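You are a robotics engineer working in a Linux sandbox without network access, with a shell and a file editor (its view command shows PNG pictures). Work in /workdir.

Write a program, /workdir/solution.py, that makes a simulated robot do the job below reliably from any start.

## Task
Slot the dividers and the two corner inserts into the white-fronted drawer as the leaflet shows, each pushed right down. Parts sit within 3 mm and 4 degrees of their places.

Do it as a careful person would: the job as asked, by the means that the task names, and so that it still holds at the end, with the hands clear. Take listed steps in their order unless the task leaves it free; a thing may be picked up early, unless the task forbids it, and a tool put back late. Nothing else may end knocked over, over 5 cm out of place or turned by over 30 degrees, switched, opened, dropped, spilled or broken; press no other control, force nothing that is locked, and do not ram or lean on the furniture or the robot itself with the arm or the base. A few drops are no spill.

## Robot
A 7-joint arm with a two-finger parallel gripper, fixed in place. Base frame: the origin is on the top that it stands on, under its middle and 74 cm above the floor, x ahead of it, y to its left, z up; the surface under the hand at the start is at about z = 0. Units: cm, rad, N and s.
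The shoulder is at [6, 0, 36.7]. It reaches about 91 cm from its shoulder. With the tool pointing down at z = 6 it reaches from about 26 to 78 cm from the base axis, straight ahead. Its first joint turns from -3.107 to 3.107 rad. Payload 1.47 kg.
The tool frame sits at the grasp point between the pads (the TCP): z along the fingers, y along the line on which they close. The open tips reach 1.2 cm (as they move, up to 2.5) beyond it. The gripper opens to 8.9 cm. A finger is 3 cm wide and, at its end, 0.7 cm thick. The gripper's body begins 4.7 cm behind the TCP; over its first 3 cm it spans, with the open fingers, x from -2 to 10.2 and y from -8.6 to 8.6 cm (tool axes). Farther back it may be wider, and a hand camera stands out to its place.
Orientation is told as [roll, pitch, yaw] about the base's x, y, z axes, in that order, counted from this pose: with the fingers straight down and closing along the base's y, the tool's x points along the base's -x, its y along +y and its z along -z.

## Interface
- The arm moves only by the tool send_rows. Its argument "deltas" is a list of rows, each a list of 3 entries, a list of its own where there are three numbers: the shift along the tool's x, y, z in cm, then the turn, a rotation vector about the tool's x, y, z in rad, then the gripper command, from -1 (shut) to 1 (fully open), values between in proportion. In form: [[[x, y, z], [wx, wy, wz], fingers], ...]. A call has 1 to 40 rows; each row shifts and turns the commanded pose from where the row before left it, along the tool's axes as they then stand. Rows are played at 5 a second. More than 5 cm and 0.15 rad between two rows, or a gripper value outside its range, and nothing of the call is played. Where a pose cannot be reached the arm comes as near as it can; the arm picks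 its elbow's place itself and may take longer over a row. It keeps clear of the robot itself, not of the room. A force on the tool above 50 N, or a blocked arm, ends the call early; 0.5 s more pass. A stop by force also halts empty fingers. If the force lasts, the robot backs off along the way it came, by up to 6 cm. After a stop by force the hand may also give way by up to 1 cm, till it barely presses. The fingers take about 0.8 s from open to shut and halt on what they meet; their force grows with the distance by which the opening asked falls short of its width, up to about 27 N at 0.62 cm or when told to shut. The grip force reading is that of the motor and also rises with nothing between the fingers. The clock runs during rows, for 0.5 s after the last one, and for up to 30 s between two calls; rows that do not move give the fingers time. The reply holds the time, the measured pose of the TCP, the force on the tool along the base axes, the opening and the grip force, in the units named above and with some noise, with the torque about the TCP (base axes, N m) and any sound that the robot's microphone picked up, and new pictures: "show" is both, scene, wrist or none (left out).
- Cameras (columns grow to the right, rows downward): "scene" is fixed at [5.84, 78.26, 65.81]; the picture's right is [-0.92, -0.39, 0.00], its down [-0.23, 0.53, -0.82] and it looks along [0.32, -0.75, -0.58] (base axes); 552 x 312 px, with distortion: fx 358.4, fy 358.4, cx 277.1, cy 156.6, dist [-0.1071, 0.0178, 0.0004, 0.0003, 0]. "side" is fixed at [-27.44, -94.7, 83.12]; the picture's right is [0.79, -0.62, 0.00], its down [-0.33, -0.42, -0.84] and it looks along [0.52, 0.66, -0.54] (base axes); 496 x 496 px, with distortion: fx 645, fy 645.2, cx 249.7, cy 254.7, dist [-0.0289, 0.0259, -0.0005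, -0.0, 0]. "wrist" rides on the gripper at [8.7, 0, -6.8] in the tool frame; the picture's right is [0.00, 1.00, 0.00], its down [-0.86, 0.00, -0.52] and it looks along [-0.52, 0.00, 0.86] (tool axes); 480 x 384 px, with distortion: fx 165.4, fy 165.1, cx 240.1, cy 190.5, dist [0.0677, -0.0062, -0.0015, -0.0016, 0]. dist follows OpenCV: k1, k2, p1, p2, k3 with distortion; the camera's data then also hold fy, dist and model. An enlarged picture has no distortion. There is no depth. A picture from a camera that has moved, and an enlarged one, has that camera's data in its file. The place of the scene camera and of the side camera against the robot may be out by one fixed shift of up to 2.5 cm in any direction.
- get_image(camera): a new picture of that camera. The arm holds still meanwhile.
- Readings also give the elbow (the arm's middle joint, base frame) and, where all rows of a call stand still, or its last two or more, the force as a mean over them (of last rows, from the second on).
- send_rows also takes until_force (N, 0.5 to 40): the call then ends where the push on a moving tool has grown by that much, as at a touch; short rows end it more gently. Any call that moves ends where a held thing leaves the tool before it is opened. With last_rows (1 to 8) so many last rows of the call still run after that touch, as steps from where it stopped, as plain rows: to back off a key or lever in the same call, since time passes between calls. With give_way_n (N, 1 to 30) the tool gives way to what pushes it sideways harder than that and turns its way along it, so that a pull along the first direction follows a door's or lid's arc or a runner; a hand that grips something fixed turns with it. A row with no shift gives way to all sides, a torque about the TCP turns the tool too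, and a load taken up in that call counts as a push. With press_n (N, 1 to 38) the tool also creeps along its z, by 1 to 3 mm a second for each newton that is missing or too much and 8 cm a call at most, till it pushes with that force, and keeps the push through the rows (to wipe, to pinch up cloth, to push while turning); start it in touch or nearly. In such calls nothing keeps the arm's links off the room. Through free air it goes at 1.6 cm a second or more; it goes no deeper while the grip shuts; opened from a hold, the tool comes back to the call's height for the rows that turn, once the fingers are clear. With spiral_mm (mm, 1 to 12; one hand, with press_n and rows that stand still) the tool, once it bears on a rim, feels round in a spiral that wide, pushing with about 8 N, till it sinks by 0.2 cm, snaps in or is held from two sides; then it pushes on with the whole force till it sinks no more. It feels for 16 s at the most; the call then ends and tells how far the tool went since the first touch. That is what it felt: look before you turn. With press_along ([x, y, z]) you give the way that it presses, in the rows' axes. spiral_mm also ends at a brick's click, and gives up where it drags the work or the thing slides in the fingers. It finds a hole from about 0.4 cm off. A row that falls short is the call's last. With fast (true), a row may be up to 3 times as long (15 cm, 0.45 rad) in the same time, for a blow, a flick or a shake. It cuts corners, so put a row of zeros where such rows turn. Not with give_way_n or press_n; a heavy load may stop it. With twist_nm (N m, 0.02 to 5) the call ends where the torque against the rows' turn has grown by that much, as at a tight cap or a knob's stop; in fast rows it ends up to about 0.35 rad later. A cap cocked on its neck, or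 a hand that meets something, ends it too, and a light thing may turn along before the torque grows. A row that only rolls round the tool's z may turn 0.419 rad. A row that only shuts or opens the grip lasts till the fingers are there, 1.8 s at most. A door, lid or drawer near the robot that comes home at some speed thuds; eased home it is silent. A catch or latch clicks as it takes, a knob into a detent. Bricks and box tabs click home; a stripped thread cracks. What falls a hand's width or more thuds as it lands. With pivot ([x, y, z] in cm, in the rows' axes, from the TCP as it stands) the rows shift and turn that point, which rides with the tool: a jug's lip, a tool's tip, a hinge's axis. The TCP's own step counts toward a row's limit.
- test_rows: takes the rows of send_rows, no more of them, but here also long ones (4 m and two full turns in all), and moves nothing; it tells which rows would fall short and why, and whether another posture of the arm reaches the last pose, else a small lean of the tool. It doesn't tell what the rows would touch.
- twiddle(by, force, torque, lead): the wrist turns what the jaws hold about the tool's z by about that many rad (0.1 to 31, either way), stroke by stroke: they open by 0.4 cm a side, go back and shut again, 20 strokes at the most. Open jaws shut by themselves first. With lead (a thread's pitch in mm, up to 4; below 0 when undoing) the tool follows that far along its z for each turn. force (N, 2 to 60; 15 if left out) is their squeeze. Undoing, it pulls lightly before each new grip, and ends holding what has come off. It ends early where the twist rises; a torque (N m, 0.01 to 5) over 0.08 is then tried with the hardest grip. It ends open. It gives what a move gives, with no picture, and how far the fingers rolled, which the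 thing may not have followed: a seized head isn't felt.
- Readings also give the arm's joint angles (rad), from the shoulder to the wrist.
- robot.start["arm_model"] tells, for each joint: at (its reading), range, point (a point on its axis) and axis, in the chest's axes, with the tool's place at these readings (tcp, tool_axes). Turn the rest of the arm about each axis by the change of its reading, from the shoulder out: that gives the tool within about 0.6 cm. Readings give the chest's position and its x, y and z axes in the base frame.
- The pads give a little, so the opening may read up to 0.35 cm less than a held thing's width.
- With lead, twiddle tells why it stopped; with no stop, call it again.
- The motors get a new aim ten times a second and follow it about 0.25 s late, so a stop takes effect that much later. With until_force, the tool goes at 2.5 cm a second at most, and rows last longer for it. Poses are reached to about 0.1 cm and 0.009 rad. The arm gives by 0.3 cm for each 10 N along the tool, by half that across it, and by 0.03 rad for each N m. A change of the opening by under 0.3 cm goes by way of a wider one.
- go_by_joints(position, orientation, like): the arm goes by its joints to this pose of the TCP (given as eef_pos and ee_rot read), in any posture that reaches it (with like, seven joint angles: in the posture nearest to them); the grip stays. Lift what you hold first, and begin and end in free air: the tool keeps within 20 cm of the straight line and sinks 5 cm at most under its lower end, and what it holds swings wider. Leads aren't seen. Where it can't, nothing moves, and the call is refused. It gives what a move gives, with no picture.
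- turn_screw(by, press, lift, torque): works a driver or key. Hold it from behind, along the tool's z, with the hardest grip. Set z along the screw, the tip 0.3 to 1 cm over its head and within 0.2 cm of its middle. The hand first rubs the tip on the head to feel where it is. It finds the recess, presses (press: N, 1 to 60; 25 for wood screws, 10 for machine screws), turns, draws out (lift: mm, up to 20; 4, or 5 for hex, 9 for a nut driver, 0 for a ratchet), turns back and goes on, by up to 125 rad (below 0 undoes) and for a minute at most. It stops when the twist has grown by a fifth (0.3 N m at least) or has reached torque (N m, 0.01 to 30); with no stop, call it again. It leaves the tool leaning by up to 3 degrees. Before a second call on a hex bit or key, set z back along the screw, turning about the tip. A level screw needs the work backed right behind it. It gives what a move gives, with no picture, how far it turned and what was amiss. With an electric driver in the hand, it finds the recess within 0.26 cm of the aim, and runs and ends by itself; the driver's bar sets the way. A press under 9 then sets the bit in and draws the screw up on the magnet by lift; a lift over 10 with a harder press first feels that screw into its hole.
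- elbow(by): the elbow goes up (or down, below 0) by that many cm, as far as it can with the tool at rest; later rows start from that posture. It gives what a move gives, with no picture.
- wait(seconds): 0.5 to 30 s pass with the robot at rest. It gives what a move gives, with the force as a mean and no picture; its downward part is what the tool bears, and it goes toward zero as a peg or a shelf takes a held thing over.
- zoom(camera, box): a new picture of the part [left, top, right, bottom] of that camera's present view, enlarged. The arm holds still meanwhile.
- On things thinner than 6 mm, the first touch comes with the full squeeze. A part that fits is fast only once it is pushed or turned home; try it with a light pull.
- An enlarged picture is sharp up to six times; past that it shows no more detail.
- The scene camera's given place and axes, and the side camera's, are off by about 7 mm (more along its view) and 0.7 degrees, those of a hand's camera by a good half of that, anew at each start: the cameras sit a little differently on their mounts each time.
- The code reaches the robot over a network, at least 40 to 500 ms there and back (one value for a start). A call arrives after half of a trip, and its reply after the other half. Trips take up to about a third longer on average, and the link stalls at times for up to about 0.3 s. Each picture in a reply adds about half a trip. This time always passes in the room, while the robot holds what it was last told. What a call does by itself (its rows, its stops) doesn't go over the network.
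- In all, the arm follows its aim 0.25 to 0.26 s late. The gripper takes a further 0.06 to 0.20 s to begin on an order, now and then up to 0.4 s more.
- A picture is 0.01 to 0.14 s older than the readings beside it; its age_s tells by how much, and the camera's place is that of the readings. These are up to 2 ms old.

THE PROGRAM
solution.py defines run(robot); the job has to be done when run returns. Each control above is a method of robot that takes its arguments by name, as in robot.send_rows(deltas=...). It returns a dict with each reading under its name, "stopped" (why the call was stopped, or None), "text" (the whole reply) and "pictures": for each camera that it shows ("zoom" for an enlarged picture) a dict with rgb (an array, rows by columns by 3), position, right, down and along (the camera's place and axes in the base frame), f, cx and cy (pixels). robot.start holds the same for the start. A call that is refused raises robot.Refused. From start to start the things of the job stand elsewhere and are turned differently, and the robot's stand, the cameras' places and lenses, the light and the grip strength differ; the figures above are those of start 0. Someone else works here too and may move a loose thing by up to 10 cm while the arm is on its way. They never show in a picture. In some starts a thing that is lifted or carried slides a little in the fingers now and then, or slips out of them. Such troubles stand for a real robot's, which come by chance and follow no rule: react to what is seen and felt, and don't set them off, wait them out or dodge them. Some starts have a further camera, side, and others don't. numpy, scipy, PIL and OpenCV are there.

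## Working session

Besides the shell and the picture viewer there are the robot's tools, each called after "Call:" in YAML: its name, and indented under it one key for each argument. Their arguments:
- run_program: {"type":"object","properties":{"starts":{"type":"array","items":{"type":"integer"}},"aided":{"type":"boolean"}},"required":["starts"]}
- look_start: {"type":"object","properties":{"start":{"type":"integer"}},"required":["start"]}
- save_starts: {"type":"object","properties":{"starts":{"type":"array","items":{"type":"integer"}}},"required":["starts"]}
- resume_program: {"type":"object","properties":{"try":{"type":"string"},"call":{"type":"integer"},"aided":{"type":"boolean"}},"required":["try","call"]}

Start 0 reads:
time: 0.0
eef_pos: [40.79, 13.57, 38.0]
ee_rot: [0.0, 0.0, 0.002]
force: [-0.1, -0.5, 0.3]
wrist_torque: [-0.01, 0.02, -0.03]
opening: 8.86
finger_force: 0.0
joint angles: [1.293, -0.517, -0.757, 2.227, -0.358, 1.321, -2.445]
elbow: [6.56, -11.49, 64.15]
chest position: [-0.0, -0.0, 36.71]
chest axes: [[1.0, 0.0004, 0.0], [-0.0004, 1.0, 0.0], [0.0, 0.0, 1.0]]
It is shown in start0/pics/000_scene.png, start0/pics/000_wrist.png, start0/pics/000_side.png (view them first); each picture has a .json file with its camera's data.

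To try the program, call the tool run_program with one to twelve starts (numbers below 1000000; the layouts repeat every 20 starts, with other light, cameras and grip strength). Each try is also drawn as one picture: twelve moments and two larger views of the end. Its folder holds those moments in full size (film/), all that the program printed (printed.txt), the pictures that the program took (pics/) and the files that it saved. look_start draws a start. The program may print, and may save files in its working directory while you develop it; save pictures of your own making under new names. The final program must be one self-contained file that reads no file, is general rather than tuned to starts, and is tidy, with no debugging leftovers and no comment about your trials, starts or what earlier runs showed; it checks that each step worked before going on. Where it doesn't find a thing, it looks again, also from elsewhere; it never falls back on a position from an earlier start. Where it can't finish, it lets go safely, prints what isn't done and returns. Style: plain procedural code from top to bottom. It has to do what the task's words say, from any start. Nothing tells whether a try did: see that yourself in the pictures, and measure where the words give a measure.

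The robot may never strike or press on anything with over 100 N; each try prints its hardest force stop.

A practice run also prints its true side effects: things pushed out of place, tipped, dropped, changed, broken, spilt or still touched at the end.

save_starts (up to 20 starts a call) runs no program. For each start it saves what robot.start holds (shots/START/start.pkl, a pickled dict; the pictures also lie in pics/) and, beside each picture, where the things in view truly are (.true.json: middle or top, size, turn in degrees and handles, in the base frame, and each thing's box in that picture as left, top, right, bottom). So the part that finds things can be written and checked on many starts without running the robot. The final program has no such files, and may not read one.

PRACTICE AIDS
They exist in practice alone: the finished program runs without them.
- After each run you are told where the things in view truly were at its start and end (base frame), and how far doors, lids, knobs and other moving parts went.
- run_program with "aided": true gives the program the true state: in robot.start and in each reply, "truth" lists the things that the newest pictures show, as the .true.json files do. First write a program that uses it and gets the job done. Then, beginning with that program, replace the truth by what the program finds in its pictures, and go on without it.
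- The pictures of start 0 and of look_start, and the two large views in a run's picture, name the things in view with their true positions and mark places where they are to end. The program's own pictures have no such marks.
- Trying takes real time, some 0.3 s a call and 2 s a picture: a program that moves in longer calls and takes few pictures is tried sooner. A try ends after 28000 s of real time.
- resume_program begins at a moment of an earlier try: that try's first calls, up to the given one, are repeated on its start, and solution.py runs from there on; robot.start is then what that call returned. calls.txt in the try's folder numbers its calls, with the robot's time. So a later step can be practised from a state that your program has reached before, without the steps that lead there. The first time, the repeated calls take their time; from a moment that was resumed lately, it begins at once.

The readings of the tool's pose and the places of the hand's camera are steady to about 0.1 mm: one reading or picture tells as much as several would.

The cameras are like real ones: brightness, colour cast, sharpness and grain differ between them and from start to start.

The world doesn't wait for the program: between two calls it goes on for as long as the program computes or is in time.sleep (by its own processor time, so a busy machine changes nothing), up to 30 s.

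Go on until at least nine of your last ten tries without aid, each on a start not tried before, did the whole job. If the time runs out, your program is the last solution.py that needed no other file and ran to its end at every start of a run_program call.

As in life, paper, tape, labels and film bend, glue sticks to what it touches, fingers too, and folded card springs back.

```bash
cd /workdir; ls -laR . | head -50; cat start0/pics/*.json; nproc; free -g; python -c "import cv2, scipy, numpy; print(cv2.__version__, scipy.__version__, numpy.__version__)"
```

```text
.:
total 16
drwxr-xr-x  4 agent agent 4096 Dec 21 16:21 .
drwxr-xr-x 22 root  root  4096 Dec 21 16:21 ..
drwxr-xr-x  2 agent agent 4096 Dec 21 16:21 pics
drwxr-xr-x  3 agent agent 4096 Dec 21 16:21 start0

./pics:
total 8
drwxr-xr-x 2 agent agent 4096 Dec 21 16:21 .
drwxr-xr-x 4 agent agent 4096 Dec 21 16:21 ..

./start0:
total 12
drwxr-xr-x 3 agent agent 4096 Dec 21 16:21 .
drwxr-xr-x 4 agent agent 4096 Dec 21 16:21 ..
drwxr-xr-x 2 agent agent 4096 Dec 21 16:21 pics

./start0/pics:
total 940
drwxr-xr-x 2 agent agent   4096 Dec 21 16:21 .
drwxr-xr-x 3 agent agent   4096 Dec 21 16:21 ..
-rw-r--r-- 1 agent agent    272 Jan  1  1970 000_scene.json
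-rw-r--r-- 1 agent agent 278728 Jan  1  1970 000_scene.png
-rw-r--r-- 1 agent agent    273 Jan  1  1970 000_side.json
-rw-r--r-- 1 agent agent 362054 Jan  1  1970 000_side.png
-rw-r--r-- 1 agent agent    271 Jan  1  1970 000_wrist.json
-rw-r--r-- 1 agent agent 292990 Jan  1  1970 000_wrist.png
{"position": [5.84, 78.26, 65.81], "right": [-0.9197, -0.3926, 0.0], "down": [-0.2271, 0.532, -0.8157], "along": [0.3202, -0.7502, -0.5785], "f": 358.4, "cx": 277.1, "cy": 156.6, "fy": 358.4, "dist": [-0.1071, 0.0178, 0.0004, 0.0003, 0], "model": "radial", "age_s": 0.097}{"position": [-27.44, -94.7, 83.12], "right": [0.7868, -0.6172, 0.0], "down": [-0.3317, -0.4229, -0.8433], "along": [0.5204, 0.6635, -0.5375], "f": 645.0, "cx": 249.7, "cy": 254.7, "fy": 645.2, "dist": [-0.0289, 0.0259, -0.0005, -0.0, 0], "model": "radial", "age_s": 0.107}{"position": [32.14, 13.54, 44.82], "right": [-0.0003, 1.0, 0.0003], "down": [0.8554, 0.0002, 0.5181], "along": [0.518, 0.0004, -0.8554], "f": 165.4, "cx": 240.1, "cy": 190.5, "fy": 165.1, "dist": [0.0677, -0.0062, -0.0015, -0.0016, 0], "model": "radial", "age_s": 0.117}2
               total        used        free      shared  buff/cache   available
Mem:               3           0           3           0           0           3
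Swap:              0           0           0
4.12.0 1.16.1 2.3.5
```

View /workdir/start0/pics/000_scene.png

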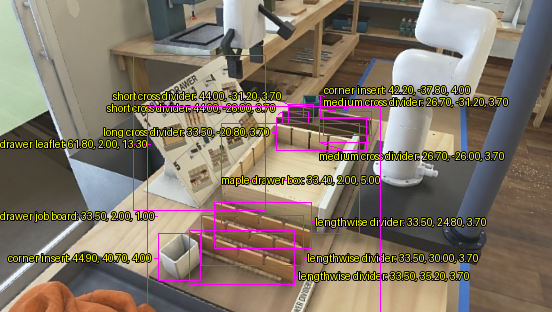

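View /workdir/start0/pics/000_wrist.png

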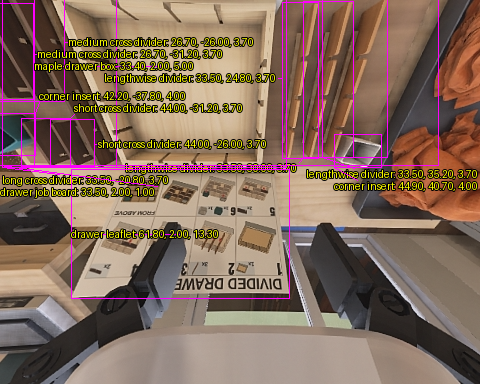

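View /workdir/start0/pics/000_side.png

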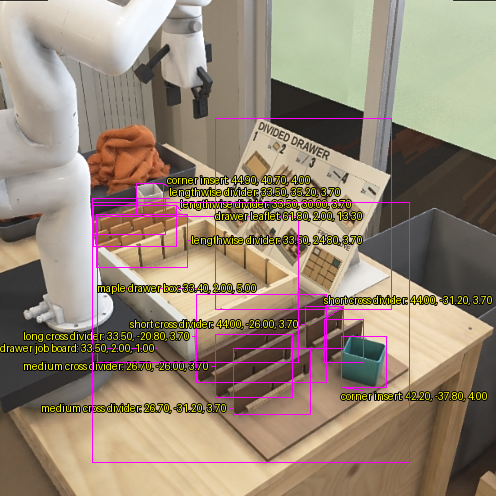

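Call:
save_starts:
  starts: [0,1,2,3,4,5,6,7,8,9,10,11,12,13,14,15,16,17,18,19]

```text
shots/0: start.pkl, pics/000_scene.true.json, pics/000_wrist.true.json, pics/000_side.true.json
shots/1: start.pkl, pics/000_scene.true.json, pics/000_wrist.true.json, pics/000_side.true.json
shots/2: start.pkl, pics/000_scene.true.json, pics/000_wrist.true.json, pics/000_side.true.json
shots/3: start.pkl, pics/000_scene.true.json, pics/000_wrist.true.json, pics/000_side.true.json
shots/4: start.pkl, pics/000_scene.true.json, pics/000_wrist.true.json, pics/000_side.true.json
shots/5: start.pkl, pics/000_scene.true.json, pics/000_wrist.true.json, pics/000_side.true.json
shots/6: start.pkl, pics/000_scene.true.json, pics/000_wrist.true.json, pics/000_side.true.json
shots/7: start.pkl, pics/000_scene.true.json, pics/000_wrist.true.json, pics/000_side.true.json
shots/8: start.pkl, pics/000_scene.true.json, pics/000_wrist.true.json, pics/000_side.true.json
shots/9: start.pkl, pics/000_scene.true.json, pics/000_wrist.true.json, pics/000_side.true.json
shots/10: start.pkl, pics/000_scene.true.json, pics/000_wrist.true.json, pics/000_side.true.json
shots/11: start.pkl, pics/000_scene.true.json, pics/000_wrist.true.json, pics/000_side.true.json
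shots/12: start.pkl, pics/000_scene.true.json, pics/000_wrist.true.json, pics/000_side.true.json
shots/13: start.pkl, pics/000_scene.true.json, pics/000_wrist.true.json, pics/000_side.true.json
shots/14: start.pkl, pics/000_scene.true.json, pics/000_wrist.true.json, pics/000_side.true.json
shots/15: start.pkl, pics/000_scene.true.json, pics/000_wrist.true.json, pics/000_side.true.json
shots/16: start.pkl, pics/000_scene.true.json, pics/000_wrist.true.json, pics/000_side.true.json
shots/17: start.pkl, pics/000_scene.true.json, pics/000_wrist.true.json, pics/000_side.true.json
shots/18: start.pkl, pics/000_scene.true.json, pics/000_wrist.true.json, pics/000_side.true.json
shots/19: start.pkl, pics/000_scene.true.json, pics/000_wrist.true.json, pics/000_side.true.json
```

```bash
cd /workdir; ls -R shots/0; cat shots/0/pics/000_side.true.json; echo; python -c "
import pickle
d=pickle.load(open('shots/0/start.pkl','rb'))
for k,v in d.items():
    if k=='pictures':
        for c,p in v.items(): print(c,{a:(b.shape if a=='rgb' else b) for a,b in p.items()})
    else: print(k,v)
"
```

```text
shots/0:
pics
start.pkl

shots/0/pics:
000_scene.json
000_scene.png
000_scene.true.json
000_side.json
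000_side.png
000_side.true.json
000_wrist.json
000_wrist.png
000_wrist.true.json
{"time_s": 0.0, "things": [{"name": "lengthwise divider", "centre": [33.5, 24.8, 3.7], "size": [24.9, 0.6, 5.5], "yaw": 0.0, "tilt": 0, "foot_top_z": [0.9, 6.4], "box": [96, 214, 187, 267]}, {"name": "lengthwise divider", "centre": [33.5, 30.0, 3.7], "size": [24.9, 0.6, 5.5], "yaw": 0.0, "tilt": 0, "foot_top_z": [0.9, 6.4], "box": [93, 205, 176, 246]}, {"name": "lengthwise divider", "centre": [33.5, 35.2, 3.7], "size": [24.9, 0.6, 5.5], "yaw": 0.0, "tilt": 0, "foot_top_z": [0.9, 6.4], "box": [92, 198, 165, 234]}, {"name": "long cross divider", "centre": [33.5, -20.8, 3.7], "size": [30.9, 0.6, 5.5], "yaw": 0.0, "tilt": 0, "foot_top_z": [0.9, 6.4], "box": [196, 294, 326, 382]}, {"name": "medium cross divider", "centre": [26.7, -26.0, 3.7], "size": [16.8, 0.6, 5.5], "yaw": 0.0, "tilt": 0, "foot_top_z": [0.9, 6.4], "box": [215, 334, 292, 397]}, {"name": "medium cross divider", "centre": [26.7, -31.2, 3.7], "size": [16.8, 0.6, 5.5], "yaw": 0.0, "tilt": 0, "foot_top_z": [0.9, 6.4], "box": [233, 348, 310, 414]}, {"name": "short cross divider", "centre": [44.0, -26.0, 3.7], "size": [9.3, 0.6, 5.5], "yaw": 0.0, "tilt": 0, "foot_top_z": [0.9, 6.4], "box": [305, 306, 343, 348]}, {"name": "short cross divider", "centre": [44.0, -31.2, 3.7], "size": [9.3, 0.6, 5.5], "yaw": 0.0, "tilt": 0, "foot_top_z": [0.9, 6.4], "box": [324, 319, 363, 362]}, {"name": "corner insert", "centre": [44.9, 40.7, 4.0], "size": [6.8, 5.4, 6.2], "yaw": -102.0, "tilt": 0, "foot_top_z": [0.9, 7.1], "box": [136, 183, 163, 214]}, {"name": "corner insert", "centre": [42.2, -37.8, 4.0], "size": [6.8, 5.4, 6.2], "yaw": 118.0, "tilt": 0, "foot_top_z": [0.9, 7.1], "box": [341, 336, 386, 387]}, {"name": "maple drawer box", "centre": [33.4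, 2.0, 5.0], "size": [35.0, 28.3, 8.2], "yaw": -90.0, "tilt": 0, "foot_top_z": [0.9, 9.1], "box": [97, 216, 298, 362]}, {"name": "drawer leaflet", "centre": [61.8, 2.0, 13.3], "size": [42.0, 19.3, 26.5], "yaw": -90.0, "tilt": 0, "foot_top_z": [0.0, 26.5], "box": [215, 118, 391, 309]}, {"name": "drawer job board", "centre": [33.5, 2.0, 1.0], "size": [88.0, 34.0, 1.9], "yaw": -90.0, "tilt": 0, "foot_top_z": [0.0, 1.9], "box": [92, 202, 409, 462]}]}
stopped None
text time: 0.0
eef_pos: [40.79, 13.57, 38.0]
ee_rot: [0.0, 0.0, 0.002]
force: [-0.1, -0.5, 0.3]
wrist_torque: [-0.01, 0.02, -0.03]
opening: 8.86
finger_force: 0.0
joint angles: [1.293, -0.517, -0.757, 2.227, -0.358, 1.321, -2.445]
elbow: [6.56, -11.49, 64.15]
chest position: [-0.0, -0.0, 36.71]
chest axes: [[1.0, 0.0004, 0.0], [-0.0004, 1.0, 0.0], [0.0, 0.0, 1.0]]
time 0.0
eef_pos [40.79, 13.57, 38.0]
ee_rot [0.0, 0.0, 0.002]
force [-0.1, -0.5, 0.3]
wrist_torque [-0.01, 0.02, -0.03]
opening 8.86
finger_force 0.0
joint angles [1.293, -0.517, -0.757, 2.227, -0.358, 1.321, -2.445]
elbow [6.56, -11.49, 64.15]
chest position [-0.0, -0.0, 36.71]
chest axes [[1.0, 0.0004, 0.0], [-0.0004, 1.0, 0.0], [0.0, 0.0, 1.0]]
scene {'position': array([ 5.84, 78.26, 65.81]), 'right': array([-0.9197, -0.3926,  0.    ]), 'down': array([-0.2271,  0.532 , -0.8157]), 'along': array([ 0.3202, -0.7502, -0.5785]), 'f': 358.4, 'cx': 277.1, 'cy': 156.6, 'fy': 358.4, 'dist': array([-0.1071,  0.0178,  0.0004,  0.0003,  0.    ]), 'model': 'radial', 'age_s': 0.097, 'rgb': (312, 552, 3)}
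wrist {'position': array([32.14, 13.54, 44.82]), 'right': array([-3.e-04,  1.e+00,  3.e-04]), 'down': array([8.554e-01, 2.000e-04, 5.181e-01]), 'along': array([ 5.180e-01,  4.000e-04, -8.554e-01]), 'f': 165.4, 'cx': 240.1, 'cy': 190.5, 'fy': 165.1, 'dist': array([ 0.0677, -0.0062, -0.0015, -0.0016,  0.    ]), 'model': 'radial', 'age_s': 0.117, 'rgb': (384, 480, 3)}
side {'position': array([-27.44, -94.7 ,  83.12]), 'right': array([ 0.7868, -0.6172,  0.    ]), 'down': array([-0.3317, -0.4229, -0.8433]), 'along': array([ 0.5204,  0.6635, -0.5375]), 'f': 645.0, 'cx': 249.7, 'cy': 254.7, 'fy': 645.2, 'dist': array([-0.0289,  0.0259, -0.0005, -0.    ,  0.    ]), 'model': 'radial', 'age_s': 0.107, 'rgb': (496, 496, 3)}
arm_model {'at': [1.29329, -0.51644, -0.75677, 2.22721, -0.35762, 1.32156, -2.44468], 'range': [[-3.05433, 3.05433], [-2.02458, 2.05949], [-3.05433, 3.05433], [-0.05236, 3.15905], [-3.05433, 3.05433], [-1.65806, 3.10669], [-3.05433, 3.05433]], 'point': [[6.0, 0.0, 0.0], [6.0, 0.0, 0.0], [2.04, -13.91, 25.48], [6.41, -11.71, 27.37], [34.97, 8.68, 25.97], [34.97, 8.68, 25.97], [40.8, 13.57, 16.28]], 'axis': [[0.0, 0.0, 1.0], [-0.9617, 0.274, 0.0], [-0.1353, -0.4749, 0.8696], [-0.5357, 0.7734, 0.339], [0.7429, 0.6225, -0.2462], [-0.6423, 0.7664, -0.0003], [0.0005, 0.0001, -1.0]], 'slides': [False, False, False, False, False, False, False], 'tcp': [40.8, 13.57, 1.3], 'tool_axes': [[-1.0, -0.0006, -0.0005], [-0.0006, 1.0, 0.0001], [0.0005, 0.0001, -1.0]]}
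```

```bash
cd /workdir; python -c "
import json,pickle
for s in range(20):
    d=pickle.load(open(f'shots/{s}/start.pkl','rb'))
    print('---',s,d['eef_pos'],d['ee_rot'],list(d['pictures']), [ (c,p['rgb'].shape,p['f']) for c,p in d['pictures'].items()])
    seen={}
    for c in ['scene','wrist','side']:
        t=json.load(open(f'shots/{s}/pics/000_{c}.true.json'))
        print(t if s==1 and c=='scene' else '',end='')
"
```

```text
--- 0 [40.79, 13.57, 38.0] [0.0, 0.0, 0.002] ['scene', 'wrist', 'side'] [('scene', (312, 552, 3), 358.4), ('wrist', (384, 480, 3), 165.4), ('side', (496, 496, 3), 645.0)]
--- 1 [32.82, -36.37, 37.62] [0.0, 0.0, 0.0] ['scene', 'wrist', 'side'] [('scene', (312, 552, 3), 362.8), ('wrist', (384, 480, 3), 165.4), ('side', (496, 496, 3), 645.0)]
{'time_s': 0.0, 'things': [{'name': 'lengthwise divider', 'centre': [33.5, 4.8, 3.7], 'size': [24.9, 0.6, 5.5], 'yaw': 0.0, 'tilt': 0, 'foot_top_z': [0.9, 6.4], 'box': [173, 97, 237, 146]}, {'name': 'lengthwise divider', 'centre': [33.5, 10.0, 3.7], 'size': [24.9, 0.6, 5.5], 'yaw': 0.0, 'tilt': 0, 'foot_top_z': [0.9, 6.4], 'box': [164, 91, 227, 138]}, {'name': 'lengthwise divider', 'centre': [33.5, 15.2, 3.7], 'size': [24.9, 0.6, 5.5], 'yaw': 0.0, 'tilt': 0, 'foot_top_z': [0.9, 6.4], 'box': [155, 85, 218, 131]}, {'name': 'long cross divider', 'centre': [33.5, -40.8, 3.7], 'size': [30.9, 0.6, 5.5], 'yaw': 0.0, 'tilt': 0, 'foot_top_z': [0.9, 6.4], 'box': [272, 162, 351, 242]}, {'name': 'medium cross divider', 'centre': [26.7, -46.0, 3.7], 'size': [16.8, 0.6, 5.5], 'yaw': 0.0, 'tilt': 0, 'foot_top_z': [0.9, 6.4], 'box': [288, 201, 335, 254]}, {'name': 'medium cross divider', 'centre': [26.7, -51.2, 3.7], 'size': [16.8, 0.6, 5.5], 'yaw': 0.0, 'tilt': 0, 'foot_top_z': [0.9, 6.4], 'box': [304, 212, 351, 268]},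 {'name': 'short cross divider', 'centre': [44.0, -46.0, 3.7], 'size': [9.3, 0.6, 5.5], 'yaw': 0.0, 'tilt': 0, 'foot_top_z': [0.9, 6.4], 'box': [341, 172, 365, 204]}, {'name': 'short cross divider', 'centre': [44.0, -51.2, 3.7], 'size': [9.3, 0.6, 5.5], 'yaw': 0.0, 'tilt': 0, 'foot_top_z': [0.9, 6.4], 'box': [356, 183, 382, 215]}, {'name': 'corner insert', 'centre': [47.0, 21.6, 4.0], 'size': [6.8, 5.4, 6.2], 'yaw': -124.0, 'tilt': 0, 'foot_top_z': [0.9, 7.1], 'box': [199, 70, 215, 91]}, {'name': 'corner insert', 'centre': [35.6, -60.6, 4.0], 'size': [6.8, 5.4, 6.2], 'yaw': 99.0, 'tilt': 0, 'foot_top_z': [0.9, 7.1], 'box': [364, 219, 401, 259]}, {'name': 'maple drawer box', 'centre': [33.5, -18.0, 5.0], 'size': [35.0, 28.3, 8.2], 'yaw': -90.0, 'tilt': 0, 'foot_top_z': [0.9, 9.1], 'box': [178, 101, 330, 226]}, {'name': 'drawer job board', 'centre': [33.5, -18.0, 1.0], 'size': [88.0, 34.0, 1.9], 'yaw': -90.0, 'tilt': 0, 'foot_top_z': [0.0, 1.9], 'box': [140, 86, 413, 304]}, {'name': 'drawer leaflet', 'centre': [61.8, -18.0, 13.3], 'size': [42.0, 19.3, 26.5], 'yaw': -90.0, 'tilt': 0, 'foot_top_z': [0.0, 26.5], 'box': [254, 23, 396, 165]}]}--- 2 [45.01, -10.94, 35.54] [0.0, 0.0, 0.002] ['scene', 'wrist', 'side'] [('scene', (312, 552, 3), 342.6), ('wrist', (384, 480, 3), 165.4), ('side', (496, 496, 3), 504.5)]
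--- 3 [42.4, -18.54, 37.58] [0.0, 0.0, 0.0] ['scene', 'wrist', 'side'] [('scene', (312, 552, 3), 387.2), ('wrist', (384, 480, 3), 165.4), ('side', (496, 496, 3), 548.7)]
--- 4 [42.14, -19.15, 30.98] [0.0, 0.0, 0.0] ['scene', 'wrist', 'side'] [('scene', (312, 552, 3), 387.2), ('wrist', (384, 480, 3), 165.4), ('side', (496, 496, 3), 430.3)]
--- 5 [46.04, -4.93, 35.99] [0.0, 0.0, 0.002] ['scene', 'wrist', 'side'] [('scene', (312, 552, 3), 387.2), ('wrist', (384, 480, 3), 165.4), ('side', (496, 496, 3), 645.0)]
--- 6 [36.71, 14.39, 34.62] [0.0, 0.0, 0.0] ['scene', 'wrist', 'side'] [('scene', (312, 552, 3), 387.2), ('wrist', (384, 480, 3), 165.4), ('side', (496, 496, 3), 544.0)]
--- 7 [37.01, 12.88, 32.57] [0.0, 0.0, 0.0] ['scene', 'wrist', 'side'] [('scene', (312, 552, 3), 339.3), ('wrist', (384, 480, 3), 165.4), ('side', (496, 496, 3), 529.1)]
--- 8 [38.94, 35.75, 31.56] [0.0, 0.0, 0.0] ['scene', 'wrist', 'side'] [('scene', (312, 552, 3), 348.9), ('wrist', (384, 480, 3), 165.4), ('side', (496, 496, 3), 602.9)]
--- 9 [38.97, -19.04, 29.46] [0.0, 0.0, 0.0] ['scene', 'wrist', 'side'] [('scene', (312, 552, 3), 359.8), ('wrist', (384, 480, 3), 165.4), ('side', (496, 496, 3), 562.8)]
--- 10 [46.13, 3.56, 30.12] [0.0, 0.0, 0.0] ['scene', 'wrist', 'side'] [('scene', (312, 552, 3), 312.9), ('wrist', (384, 480, 3), 165.4), ('side', (496, 496, 3), 503.6)]
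--- 11 [39.18, -29.38, 36.49] [0.0, -0.002, 0.0] ['scene', 'wrist', 'side'] [('scene', (312, 552, 3), 347.0), ('wrist', (384, 480, 3), 165.4), ('side', (496, 496, 3), 520.7)]
--- 12 [28.15, 30.59, 29.46] [0.0, 0.0, 0.0] ['scene', 'wrist', 'side'] [('scene', (312, 552, 3), 359.0), ('wrist', (384, 480, 3), 165.4), ('side', (496, 496, 3), 645.0)]
--- 13 [35.86, 10.14, 35.12] [0.0, 0.0, 0.0] ['scene', 'wrist', 'side'] [('scene', (312, 552, 3), 352.5), ('wrist', (384, 480, 3), 165.4), ('side', (496, 496, 3), 604.5)]
--- 14 [45.17, -10.19, 29.75] [0.0, 0.0, 0.002] ['scene', 'wrist', 'side'] [('scene', (312, 552, 3), 357.5), ('wrist', (384, 480, 3), 165.4), ('side', (496, 496, 3), 645.0)]
--- 15 [46.13, 3.78, 30.96] [0.0, 0.0, 0.0] ['scene', 'wrist', 'side'] [('scene', (312, 552, 3), 358.3), ('wrist', (384, 480, 3), 165.4), ('side', (496, 496, 3), 645.0)]
--- 16 [41.41, -20.67, 32.14] [0.0, 0.0, 0.0] ['scene', 'wrist', 'side'] [('scene', (312, 552, 3), 340.7), ('wrist', (384, 480, 3), 165.4), ('side', (496, 496, 3), 554.5)]
--- 17 [26.2, -27.32, 34.5] [0.0, 0.0, 0.0] ['scene', 'wrist', 'side'] [('scene', (312, 552, 3), 300.1), ('wrist', (384, 480, 3), 165.4), ('side', (496, 496, 3), 645.0)]
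--- 18 [45.27, -3.3, 37.34] [0.0, 0.0, 0.0] ['scene', 'wrist', 'side'] [('scene', (312, 552, 3), 387.2), ('wrist', (384, 480, 3), 165.4), ('side', (496, 496, 3), 552.7)]
--- 19 [46.6, -1.76, 33.53] [0.0, 0.0, 0.0] ['scene', 'wrist', 'side'] [('scene', (312, 552, 3), 340.2), ('wrist', (384, 480, 3), 165.4), ('side', (496, 496, 3), 645.0)]
```

```bash
cd /workdir; python -c "
import json,pickle
for s in range(20):
    print('---',s)
    seen={}
    for c in ['scene','wrist','side']:
        t=json.load(open(f'shots/{s}/pics/000_{c}.true.json'))
        for th in t['things']:
            seen[(th['name'],tuple(th['centre']))]=th
    print('; '.join(f\"{k[0].replace(' divider','').replace('corner ','').replace('drawer ','')} {th['centre'][0]},{th['centre'][1]},{th['centre'][2]} L{th['size'][0]} y{th['yaw']:.0f}\" for k,th in seen.items()))
"
```

```text
--- 0
lengthwise 33.5,24.8,3.7 L24.9 y0; lengthwise 33.5,30.0,3.7 L24.9 y0; lengthwise 33.5,35.2,3.7 L24.9 y0; long cross 33.5,-20.8,3.7 L30.9 y0; medium cross 26.7,-26.0,3.7 L16.8 y0; medium cross 26.7,-31.2,3.7 L16.8 y0; short cross 44.0,-26.0,3.7 L9.3 y0; short cross 44.0,-31.2,3.7 L9.3 y0; insert 44.9,40.7,4.0 L6.8 y-102; insert 42.2,-37.8,4.0 L6.8 y118; maple box 33.4,2.0,5.0 L35.0 y-90; leaflet 61.8,2.0,13.3 L42.0 y-90; job board 33.5,2.0,1.0 L88.0 y-90
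--- 1
lengthwise 33.5,4.8,3.7 L24.9 y0; lengthwise 33.5,10.0,3.7 L24.9 y0; lengthwise 33.5,15.2,3.7 L24.9 y0; long cross 33.5,-40.8,3.7 L30.9 y0; medium cross 26.7,-46.0,3.7 L16.8 y0; medium cross 26.7,-51.2,3.7 L16.8 y0; short cross 44.0,-46.0,3.7 L9.3 y0; short cross 44.0,-51.2,3.7 L9.3 y0; insert 47.0,21.6,4.0 L6.8 y-124; insert 35.6,-60.6,4.0 L6.8 y99; maple box 33.5,-18.0,5.0 L35.0 y-90; job board 33.5,-18.0,1.0 L88.0 y-90; leaflet 61.8,-18.0,13.3 L42.0 y-90
--- 2
lengthwise 33.5,24.8,3.7 L24.9 y0; lengthwise 33.5,30.0,3.7 L24.9 y0; lengthwise 33.5,35.2,3.7 L24.9 y0; long cross 33.5,-20.8,3.7 L30.9 y0; medium cross 26.7,-26.0,3.7 L16.8 y0; medium cross 26.7,-31.2,3.7 L16.8 y0; short cross 44.0,-26.0,3.7 L9.3 y0; short cross 44.0,-31.2,3.7 L9.3 y0; insert 38.5,42.2,4.0 L6.8 y0; insert 41.2,-40.4,4.0 L6.8 y-92; leaflet 61.8,0.4,13.3 L42.0 y-90; maple box 33.4,2.0,5.0 L35.0 y-90; job board 33.5,2.0,1.0 L88.0 y-90
--- 3
lengthwise 33.5,9.8,3.7 L24.9 y0; lengthwise 33.5,15.0,3.7 L24.9 y0; lengthwise 33.5,20.2,3.7 L24.9 y0; long cross 33.5,-35.8,3.7 L30.9 y0; medium cross 26.7,-41.0,3.7 L16.8 y0; medium cross 26.7,-46.2,3.7 L16.8 y0; short cross 44.0,-41.0,3.7 L9.3 y0; short cross 44.0,-46.2,3.7 L9.3 y0; insert 38.3,25.6,4.0 L6.8 y160; insert 41.2,-53.1,4.0 L6.8 y-178; leaflet 61.8,-13.0,13.3 L42.0 y-90; maple box 33.4,-13.0,5.0 L35.0 y-90; job board 33.5,-13.0,1.0 L88.0 y-90
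--- 4
lengthwise 33.5,19.8,3.7 L24.9 y0; lengthwise 33.5,25.0,3.7 L24.9 y0; lengthwise 33.5,30.2,3.7 L24.9 y0; long cross 33.5,-25.8,3.7 L30.9 y0; medium cross 26.7,-31.0,3.7 L16.8 y0; medium cross 26.7,-36.2,3.7 L16.8 y0; short cross 44.0,-31.0,3.7 L9.3 y0; short cross 44.0,-36.2,3.7 L9.3 y0; insert 38.5,37.2,4.0 L6.8 y0; insert 38.5,-43.2,4.0 L6.8 y0; maple box 33.5,-3.0,5.0 L35.0 y-90; leaflet 61.8,-3.0,13.3 L42.0 y-90; job board 33.5,-3.0,1.0 L88.0 y-90
--- 5
lengthwise 33.5,4.8,3.7 L24.9 y0; lengthwise 33.5,10.0,3.7 L24.9 y0; lengthwise 33.5,15.2,3.7 L24.9 y0; long cross 33.5,-40.8,3.7 L30.9 y0; medium cross 26.7,-46.0,3.7 L16.8 y0; medium cross 26.7,-51.2,3.7 L16.8 y0; short cross 44.0,-46.0,3.7 L9.3 y0; short cross 44.0,-51.2,3.7 L9.3 y0; insert 40.6,21.3,4.0 L6.8 y71; insert 39.6,-60.2,4.0 L6.8 y-42; leaflet 62.2,-17.9,13.3 L42.0 y-91; maple box 33.5,-18.0,5.0 L35.0 y-90; job board 33.5,-18.0,1.0 L88.0 y-90
--- 6
lengthwise 33.5,14.8,3.7 L24.9 y0; lengthwise 33.5,20.0,3.7 L24.9 y0; lengthwise 33.5,25.2,3.7 L24.9 y0; long cross 33.5,-30.8,3.7 L30.9 y0; medium cross 26.7,-36.0,3.7 L16.8 y0; medium cross 26.7,-41.2,3.7 L16.8 y0; short cross 44.0,-36.0,3.7 L9.3 y0; short cross 44.0,-41.2,3.7 L9.3 y0; insert 46.5,32.4,4.0 L6.8 y-146; insert 41.4,-47.3,4.0 L6.8 y78; maple box 33.5,-8.0,5.0 L35.0 y-90; job board 33.5,-8.0,1.0 L88.0 y-90; leaflet 61.8,-8.0,13.3 L42.0 y-90
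--- 7
lengthwise 33.5,14.8,3.7 L24.9 y0; lengthwise 33.5,20.0,3.7 L24.9 y0; lengthwise 33.5,25.2,3.7 L24.9 y0; long cross 33.5,-30.8,3.7 L30.9 y0; medium cross 26.7,-36.0,3.7 L16.8 y0; medium cross 26.7,-41.2,3.7 L16.8 y0; short cross 44.0,-36.0,3.7 L9.3 y0; short cross 44.0,-41.2,3.7 L9.3 y0; insert 45.3,31.2,4.0 L6.8 y115; insert 38.5,-48.2,4.0 L6.8 y0; maple box 33.5,-8.0,5.0 L35.0 y-90; job board 33.5,-8.0,1.0 L88.0 y-90; leaflet 61.8,-8.0,13.3 L42.0 y-90
--- 8Traceback (most recent call last):
  File "<string>", line 10, in <module>
    print('; '.join(f"{k[0].replace(' divider','').replace('corner ','').replace('drawer ','')} {th['centre'][0]},{th['centre'][1]},{th['centre'][2]} L{th['size'][0]} y{th['yaw']:.0f}" for k,th in seen.items()))
          ~~~~~~~~~^^^^^^^^^^^^^^^^^^^^^^^^^^^^^^^^^^^^^^^^^^^^^^^^^^^^^^^^^^^^^^^^^^^^^^^^^^^^^^^^^^^^^^^^^^^^^^^^^^^^^^^^^^^^^^^^^^^^^^^^^^^^^^^^^^^^^^^^^^^^^^^^^^^^^^^^^^^^^^^^^^^^^^^^^^^^^^^^^^^^^^^^^^^^^^^
  File "<string>", line 10, in <genexpr>
    print('; '.join(f"{k[0].replace(' divider','').replace('corner ','').replace('drawer ','')} {th['centre'][0]},{th['centre'][1]},{th['centre'][2]} L{th['size'][0]} y{th['yaw']:.0f}" for k,th in seen.items()))
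                                                                                                                                                        ~~^^^^^^^^
KeyError: 'size'
```

```bash
cd /workdir; mkdir -p v; python -c "
import cv2,numpy as np
for k,rng in enumerate([range(0,6),range(6,12),range(12,20)]):
    ims=[cv2.imread(f'shots/{s}/pics/000_side.png') for s in rng]
    n=len(ims)//2
    cv2.imwrite(f'v/side{k}.png',np.vstack([np.hstack(ims[:n]),np.hstack(ims[n:])]))
im=cv2.imread('shots/0/pics/000_side.png'); cv2.imwrite('v/a.png',cv2.resize(im[100:470,80:420],None,fx=3.5,fy=3.5,interpolation=cv2.INTER_CUBIC))
"
```

```text
(no output)
```

View /workdir/v/a.png

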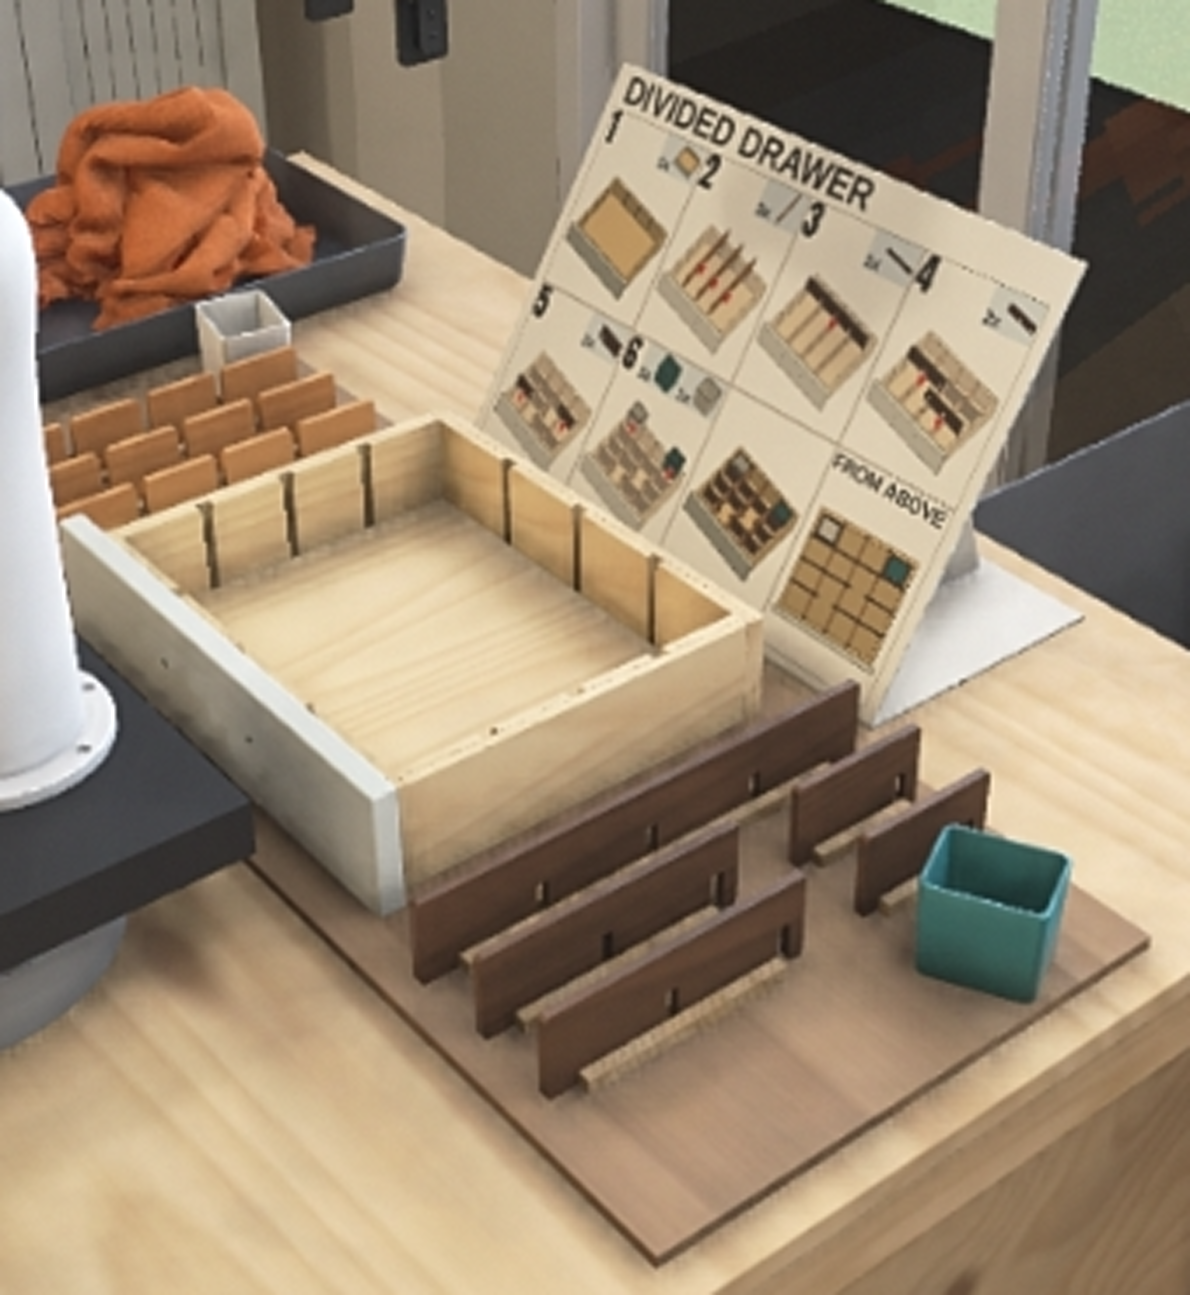

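View /workdir/v/side0.png

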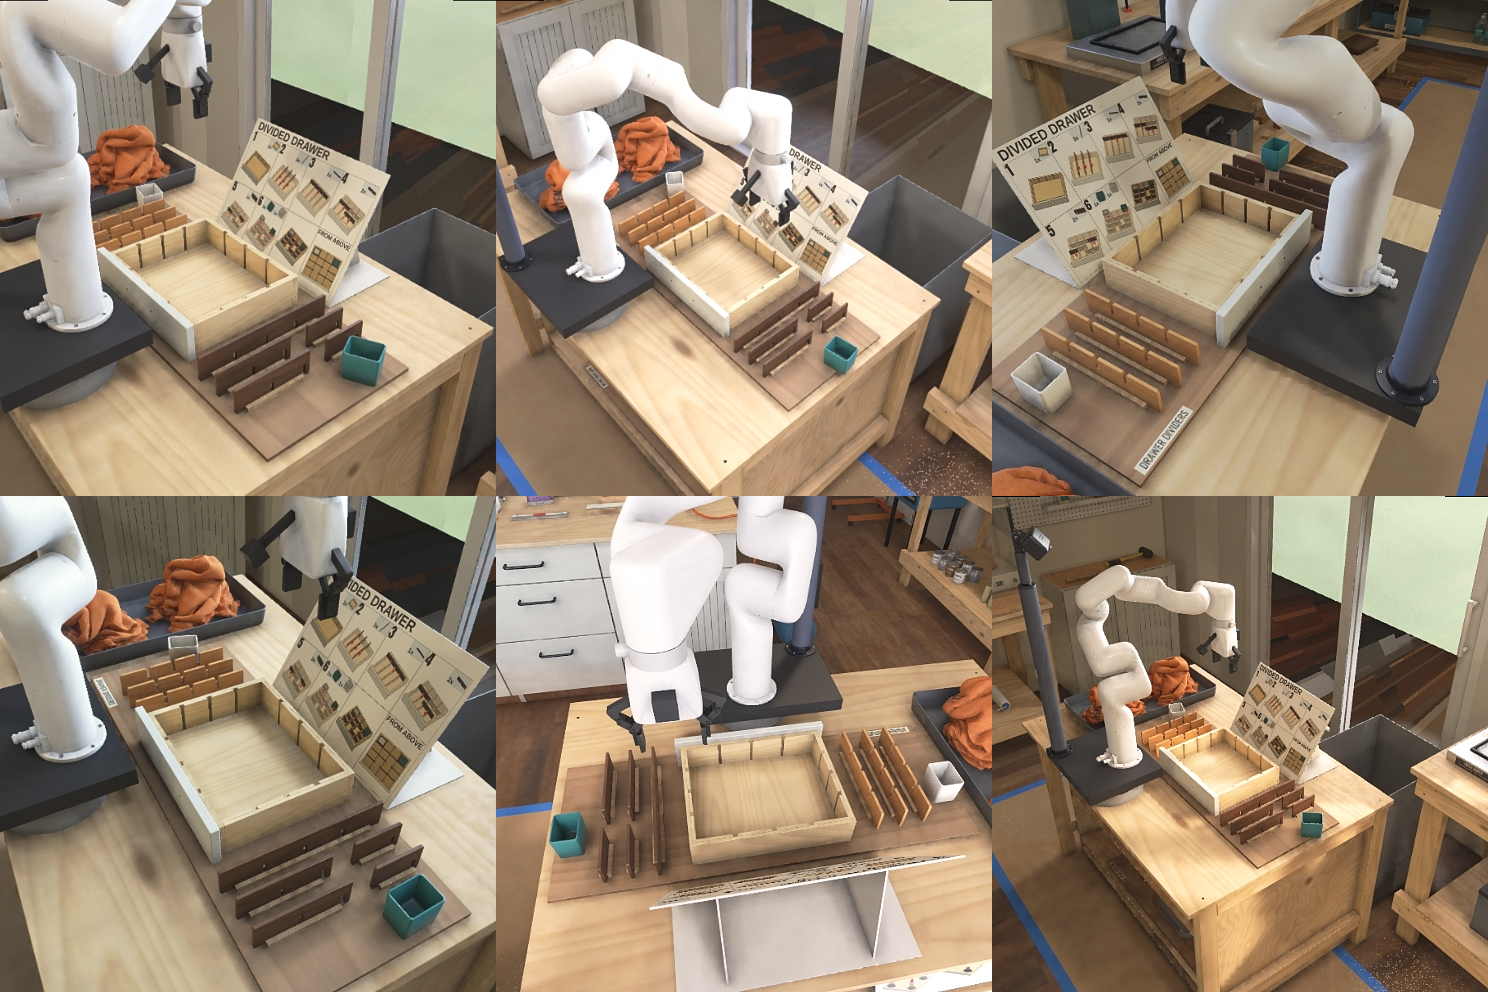

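```bash
cd /workdir; python -c "
import json,pickle
for s in range(8,20):
    print('---',s)
    seen={}
    for c in ['scene','wrist','side']:
        t=json.load(open(f'shots/{s}/pics/000_{c}.true.json'))
        for th in t['things']:
            if 'size' not in th: print(th); continue
            seen[(th['name'],tuple(th['centre']))]=th
    print('; '.join(f\"{k[0].replace(' divider','').replace('corner ','').replace('drawer ','')} {th['centre'][0]},{th['centre'][1]},{th['centre'][2]} y{th['yaw']:.0f}\" for k,th in seen.items()))
"
```

```text
--- 8
{'name': 'crew t-shirt', 'centre': [23.0, 61.7, 4.6], 'corners': [[10.2, 65.9, 0.9], [16.4, 53.2, 6.5], [35.1, 56.9, 1.8], [30.1, 75.0, 0.8]], 'top_z': 15.2, 'box': [75, 49, 146, 85]}
{'name': 'crew t-shirt', 'centre': [50.9, 65.3, 4.6], 'corners': [[38.8, 70.1, 1.8], [43.9, 52.0, 0.8], [63.7, 61.1, 0.9], [57.5, 73.8, 6.5]], 'top_z': 15.2, 'box': [131, -2, 199, 56]}
{'name': 'crew t-shirt', 'centre': [23.0, 61.7, 4.6], 'corners': [[10.2, 65.9, 0.9], [16.4, 53.2, 6.5], [35.1, 56.9, 1.8], [30.1, 75.0, 0.8]], 'top_z': 15.2, 'box': [335, -20, 502, 125]}
{'name': 'crew t-shirt', 'centre': [50.9, 65.3, 4.6], 'corners': [[38.8, 70.1, 1.8], [43.9, 52.0, 0.8], [63.7, 61.1, 0.9], [57.5, 73.8, 6.5]], 'top_z': 15.2, 'box': [308, 123, 441, 248]}
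{'name': 'crew t-shirt', 'centre': [23.0, 61.7, 4.6], 'corners': [[10.2, 65.9, 0.9], [16.4, 53.2, 6.5], [35.1, 56.9, 1.8], [30.1, 75.0, 0.8]], 'top_z': 15.2, 'box': [9, 491, 83, 509]}
{'name': 'crew t-shirt', 'centre': [50.9, 65.3, 4.6], 'corners': [[38.8, 70.1, 1.8], [43.9, 52.0, 0.8], [63.7, 61.1, 0.9], [57.5, 73.8, 6.5]], 'top_z': 15.2, 'box': [-5, 419, 15, 473]}
lengthwise 33.5,24.8,3.7 y0; lengthwise 33.5,30.0,3.7 y0; lengthwise 33.5,35.2,3.7 y0; long cross 33.5,-20.8,3.7 y0; medium cross 26.7,-26.0,3.7 y0; medium cross 26.7,-31.2,3.7 y0; short cross 44.0,-26.0,3.7 y0; short cross 44.0,-31.2,3.7 y0; insert 42.8,42.9,4.0 y-70; insert 38.5,-38.2,4.0 y0; washing tray 37.0,63.5,2.5 y-90; maple box 33.4,2.0,5.0 y-90
--- 9
lengthwise 33.5,24.8,3.7 y0; lengthwise 33.5,30.0,3.7 y0; lengthwise 33.5,35.2,3.7 y0; long cross 33.5,-20.8,3.7 y0; medium cross 26.7,-26.0,3.7 y0; medium cross 26.7,-31.2,3.7 y0; short cross 44.0,-26.0,3.7 y0; short cross 44.0,-31.2,3.7 y0; insert 45.4,41.5,4.0 y154; insert 35.6,-36.9,4.0 y-151; maple box 33.4,2.0,5.0 y-90; job board 33.5,2.0,1.0 y-90; leaflet 62.1,2.5,13.3 y-90
--- 10
lengthwise 33.5,4.8,3.7 y0; lengthwise 33.5,10.0,3.7 y0; lengthwise 33.5,15.2,3.7 y0; long cross 33.5,-40.8,3.7 y0; medium cross 26.7,-46.0,3.7 y0; medium cross 26.7,-51.2,3.7 y0; short cross 44.0,-46.0,3.7 y0; short cross 44.0,-51.2,3.7 y0; insert 35.2,21.9,4.0 y26; insert 36.2,-59.2,4.0 y-171; leaflet 61.8,-18.0,13.3 y-90; maple box 33.5,-18.0,5.0 y-90; job board 33.5,-18.0,1.0 y-90
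--- 11
lengthwise 33.5,14.8,3.7 y0; lengthwise 33.5,20.0,3.7 y0; lengthwise 33.5,25.2,3.7 y0; long cross 33.5,-30.8,3.7 y0; medium cross 26.7,-36.0,3.7 y0; medium cross 26.7,-41.2,3.7 y0; short cross 44.0,-36.0,3.7 y0; short cross 44.0,-41.2,3.7 y0; insert 36.2,31.7,4.0 y73; insert 40.6,-47.4,4.0 y13; maple box 33.5,-8.0,5.0 y-90; leaflet 62.5,-8.8,13.3 y-91; job board 33.5,-8.0,1.0 y-90
--- 12
{'name': 'crew t-shirt', 'centre': [23.0, 56.7, 4.6], 'corners': [[10.2, 60.9, 0.9], [16.4, 48.2, 6.5], [35.1, 51.9, 1.8], [30.1, 70.0, 0.8]], 'top_z': 15.2, 'box': [107, 75, 177, 113]}
{'name': 'crew t-shirt', 'centre': [23.0, 56.7, 4.6], 'corners': [[10.2, 60.9, 0.9], [16.4, 48.2, 6.5], [35.1, 51.9, 1.8], [30.1, 70.0, 0.8]], 'top_z': 15.2, 'box': [323, -4, 501, 180]}
{'name': 'crew t-shirt', 'centre': [23.0, 56.7, 4.6], 'corners': [[10.2, 60.9, 0.9], [16.4, 48.2, 6.5], [35.1, 51.9, 1.8], [30.1, 70.0, 0.8]], 'top_z': 15.2, 'box': [69, 189, 149, 215]}
lengthwise 33.5,19.8,3.7 y0; lengthwise 33.5,25.0,3.7 y0; lengthwise 33.5,30.2,3.7 y0; long cross 33.5,-25.8,3.7 y0; medium cross 26.7,-31.0,3.7 y0; medium cross 26.7,-36.2,3.7 y0; short cross 44.0,-31.0,3.7 y0; short cross 44.0,-36.2,3.7 y0; insert 36.2,38.6,4.0 y-167; insert 36.9,-41.5,4.0 y161; washing tray 37.0,58.5,2.5 y-90; maple box 33.5,-3.0,5.0 y-90; job board 33.5,-3.0,1.0 y-90
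--- 13
lengthwise 33.5,14.8,3.7 y0; lengthwise 33.5,20.0,3.7 y0; lengthwise 33.5,25.2,3.7 y0; long cross 33.5,-30.8,3.7 y0; medium cross 26.7,-36.0,3.7 y0; medium cross 26.7,-41.2,3.7 y0; short cross 44.0,-36.0,3.7 y0; short cross 44.0,-41.2,3.7 y0; insert 45.8,32.2,4.0 y48; insert 38.7,-49.2,4.0 y-44; maple box 33.5,-8.0,5.0 y-90; job board 33.5,-8.0,1.0 y-90; leaflet 62.3,-7.5,13.3 y-89
--- 14
lengthwise 33.5,14.8,3.7 y0; lengthwise 33.5,20.0,3.7 y0; lengthwise 33.5,25.2,3.7 y0; long cross 33.5,-30.8,3.7 y0; medium cross 26.7,-36.0,3.7 y0; medium cross 26.7,-41.2,3.7 y0; short cross 44.0,-36.0,3.7 y0; short cross 44.0,-41.2,3.7 y0; insert 41.7,30.9,4.0 y85; insert 40.8,-50.0,4.0 y12; leaflet 61.8,-8.0,13.3 y-90; maple box 33.5,-8.0,5.0 y-90; job board 33.5,-8.0,1.0 y-90
--- 15
lengthwise 33.5,14.8,3.7 y0; lengthwise 33.5,20.0,3.7 y0; lengthwise 33.5,25.2,3.7 y0; long cross 33.5,-30.8,3.7 y0; medium cross 26.7,-36.0,3.7 y0; medium cross 26.7,-41.2,3.7 y0; short cross 44.0,-36.0,3.7 y0; short cross 44.0,-41.2,3.7 y0; insert 37.0,31.5,4.0 y47; insert 38.5,-48.2,4.0 y0; leaflet 61.8,-8.0,13.3 y-90; maple box 33.5,-8.0,5.0 y-90; job board 33.5,-8.0,1.0 y-90
--- 16
lengthwise 33.5,14.8,3.7 y0; lengthwise 33.5,20.0,3.7 y0; lengthwise 33.5,25.2,3.7 y0; long cross 33.5,-30.8,3.7 y0; medium cross 26.7,-36.0,3.7 y0; medium cross 26.7,-41.2,3.7 y0; short cross 44.0,-36.0,3.7 y0; short cross 44.0,-41.2,3.7 y0; insert 44.6,31.6,4.0 y131; insert 35.5,-49.2,4.0 y17; maple box 33.5,-8.0,5.0 y-90; leaflet 62.0,-8.0,13.3 y-91; job board 33.5,-8.0,1.0 y-90
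--- 17
lengthwise 33.5,9.8,3.7 y0; lengthwise 33.5,15.0,3.7 y0; lengthwise 33.5,20.2,3.7 y0; long cross 33.5,-35.8,3.7 y0; medium cross 26.7,-41.0,3.7 y0; medium cross 26.7,-46.2,3.7 y0; short cross 44.0,-41.0,3.7 y0; short cross 44.0,-46.2,3.7 y0; insert 38.5,27.2,4.0 y0; insert 38.5,-53.2,4.0 y0; maple box 33.5,-13.0,5.0 y-90; job board 33.5,-13.0,1.0 y-90
--- 18
lengthwise 33.5,14.8,3.7 y0; lengthwise 33.5,20.0,3.7 y0; lengthwise 33.5,25.2,3.7 y0; long cross 33.5,-30.8,3.7 y0; medium cross 26.7,-36.0,3.7 y0; medium cross 26.7,-41.2,3.7 y0; short cross 44.0,-36.0,3.7 y0; short cross 44.0,-41.2,3.7 y0; insert 38.5,32.2,4.0 y0; insert 38.5,-48.2,4.0 y0; leaflet 61.8,-8.0,13.3 y-90; maple box 33.5,-8.0,5.0 y-90; job board 33.5,-8.0,1.0 y-90
--- 19
lengthwise 33.5,4.8,3.7 y0; lengthwise 33.5,10.0,3.7 y0; lengthwise 33.5,15.2,3.7 y0; long cross 33.5,-40.8,3.7 y0; medium cross 26.7,-46.0,3.7 y0; medium cross 26.7,-51.2,3.7 y0; short cross 44.0,-46.0,3.7 y0; short cross 44.0,-51.2,3.7 y0; insert 37.9,20.8,4.0 y-180; insert 38.5,-58.2,4.0 y0; leaflet 62.6,-19.2,13.3 y-89; maple box 33.5,-18.0,5.0 y-90; job board 33.5,-18.0,1.0 y-90
```

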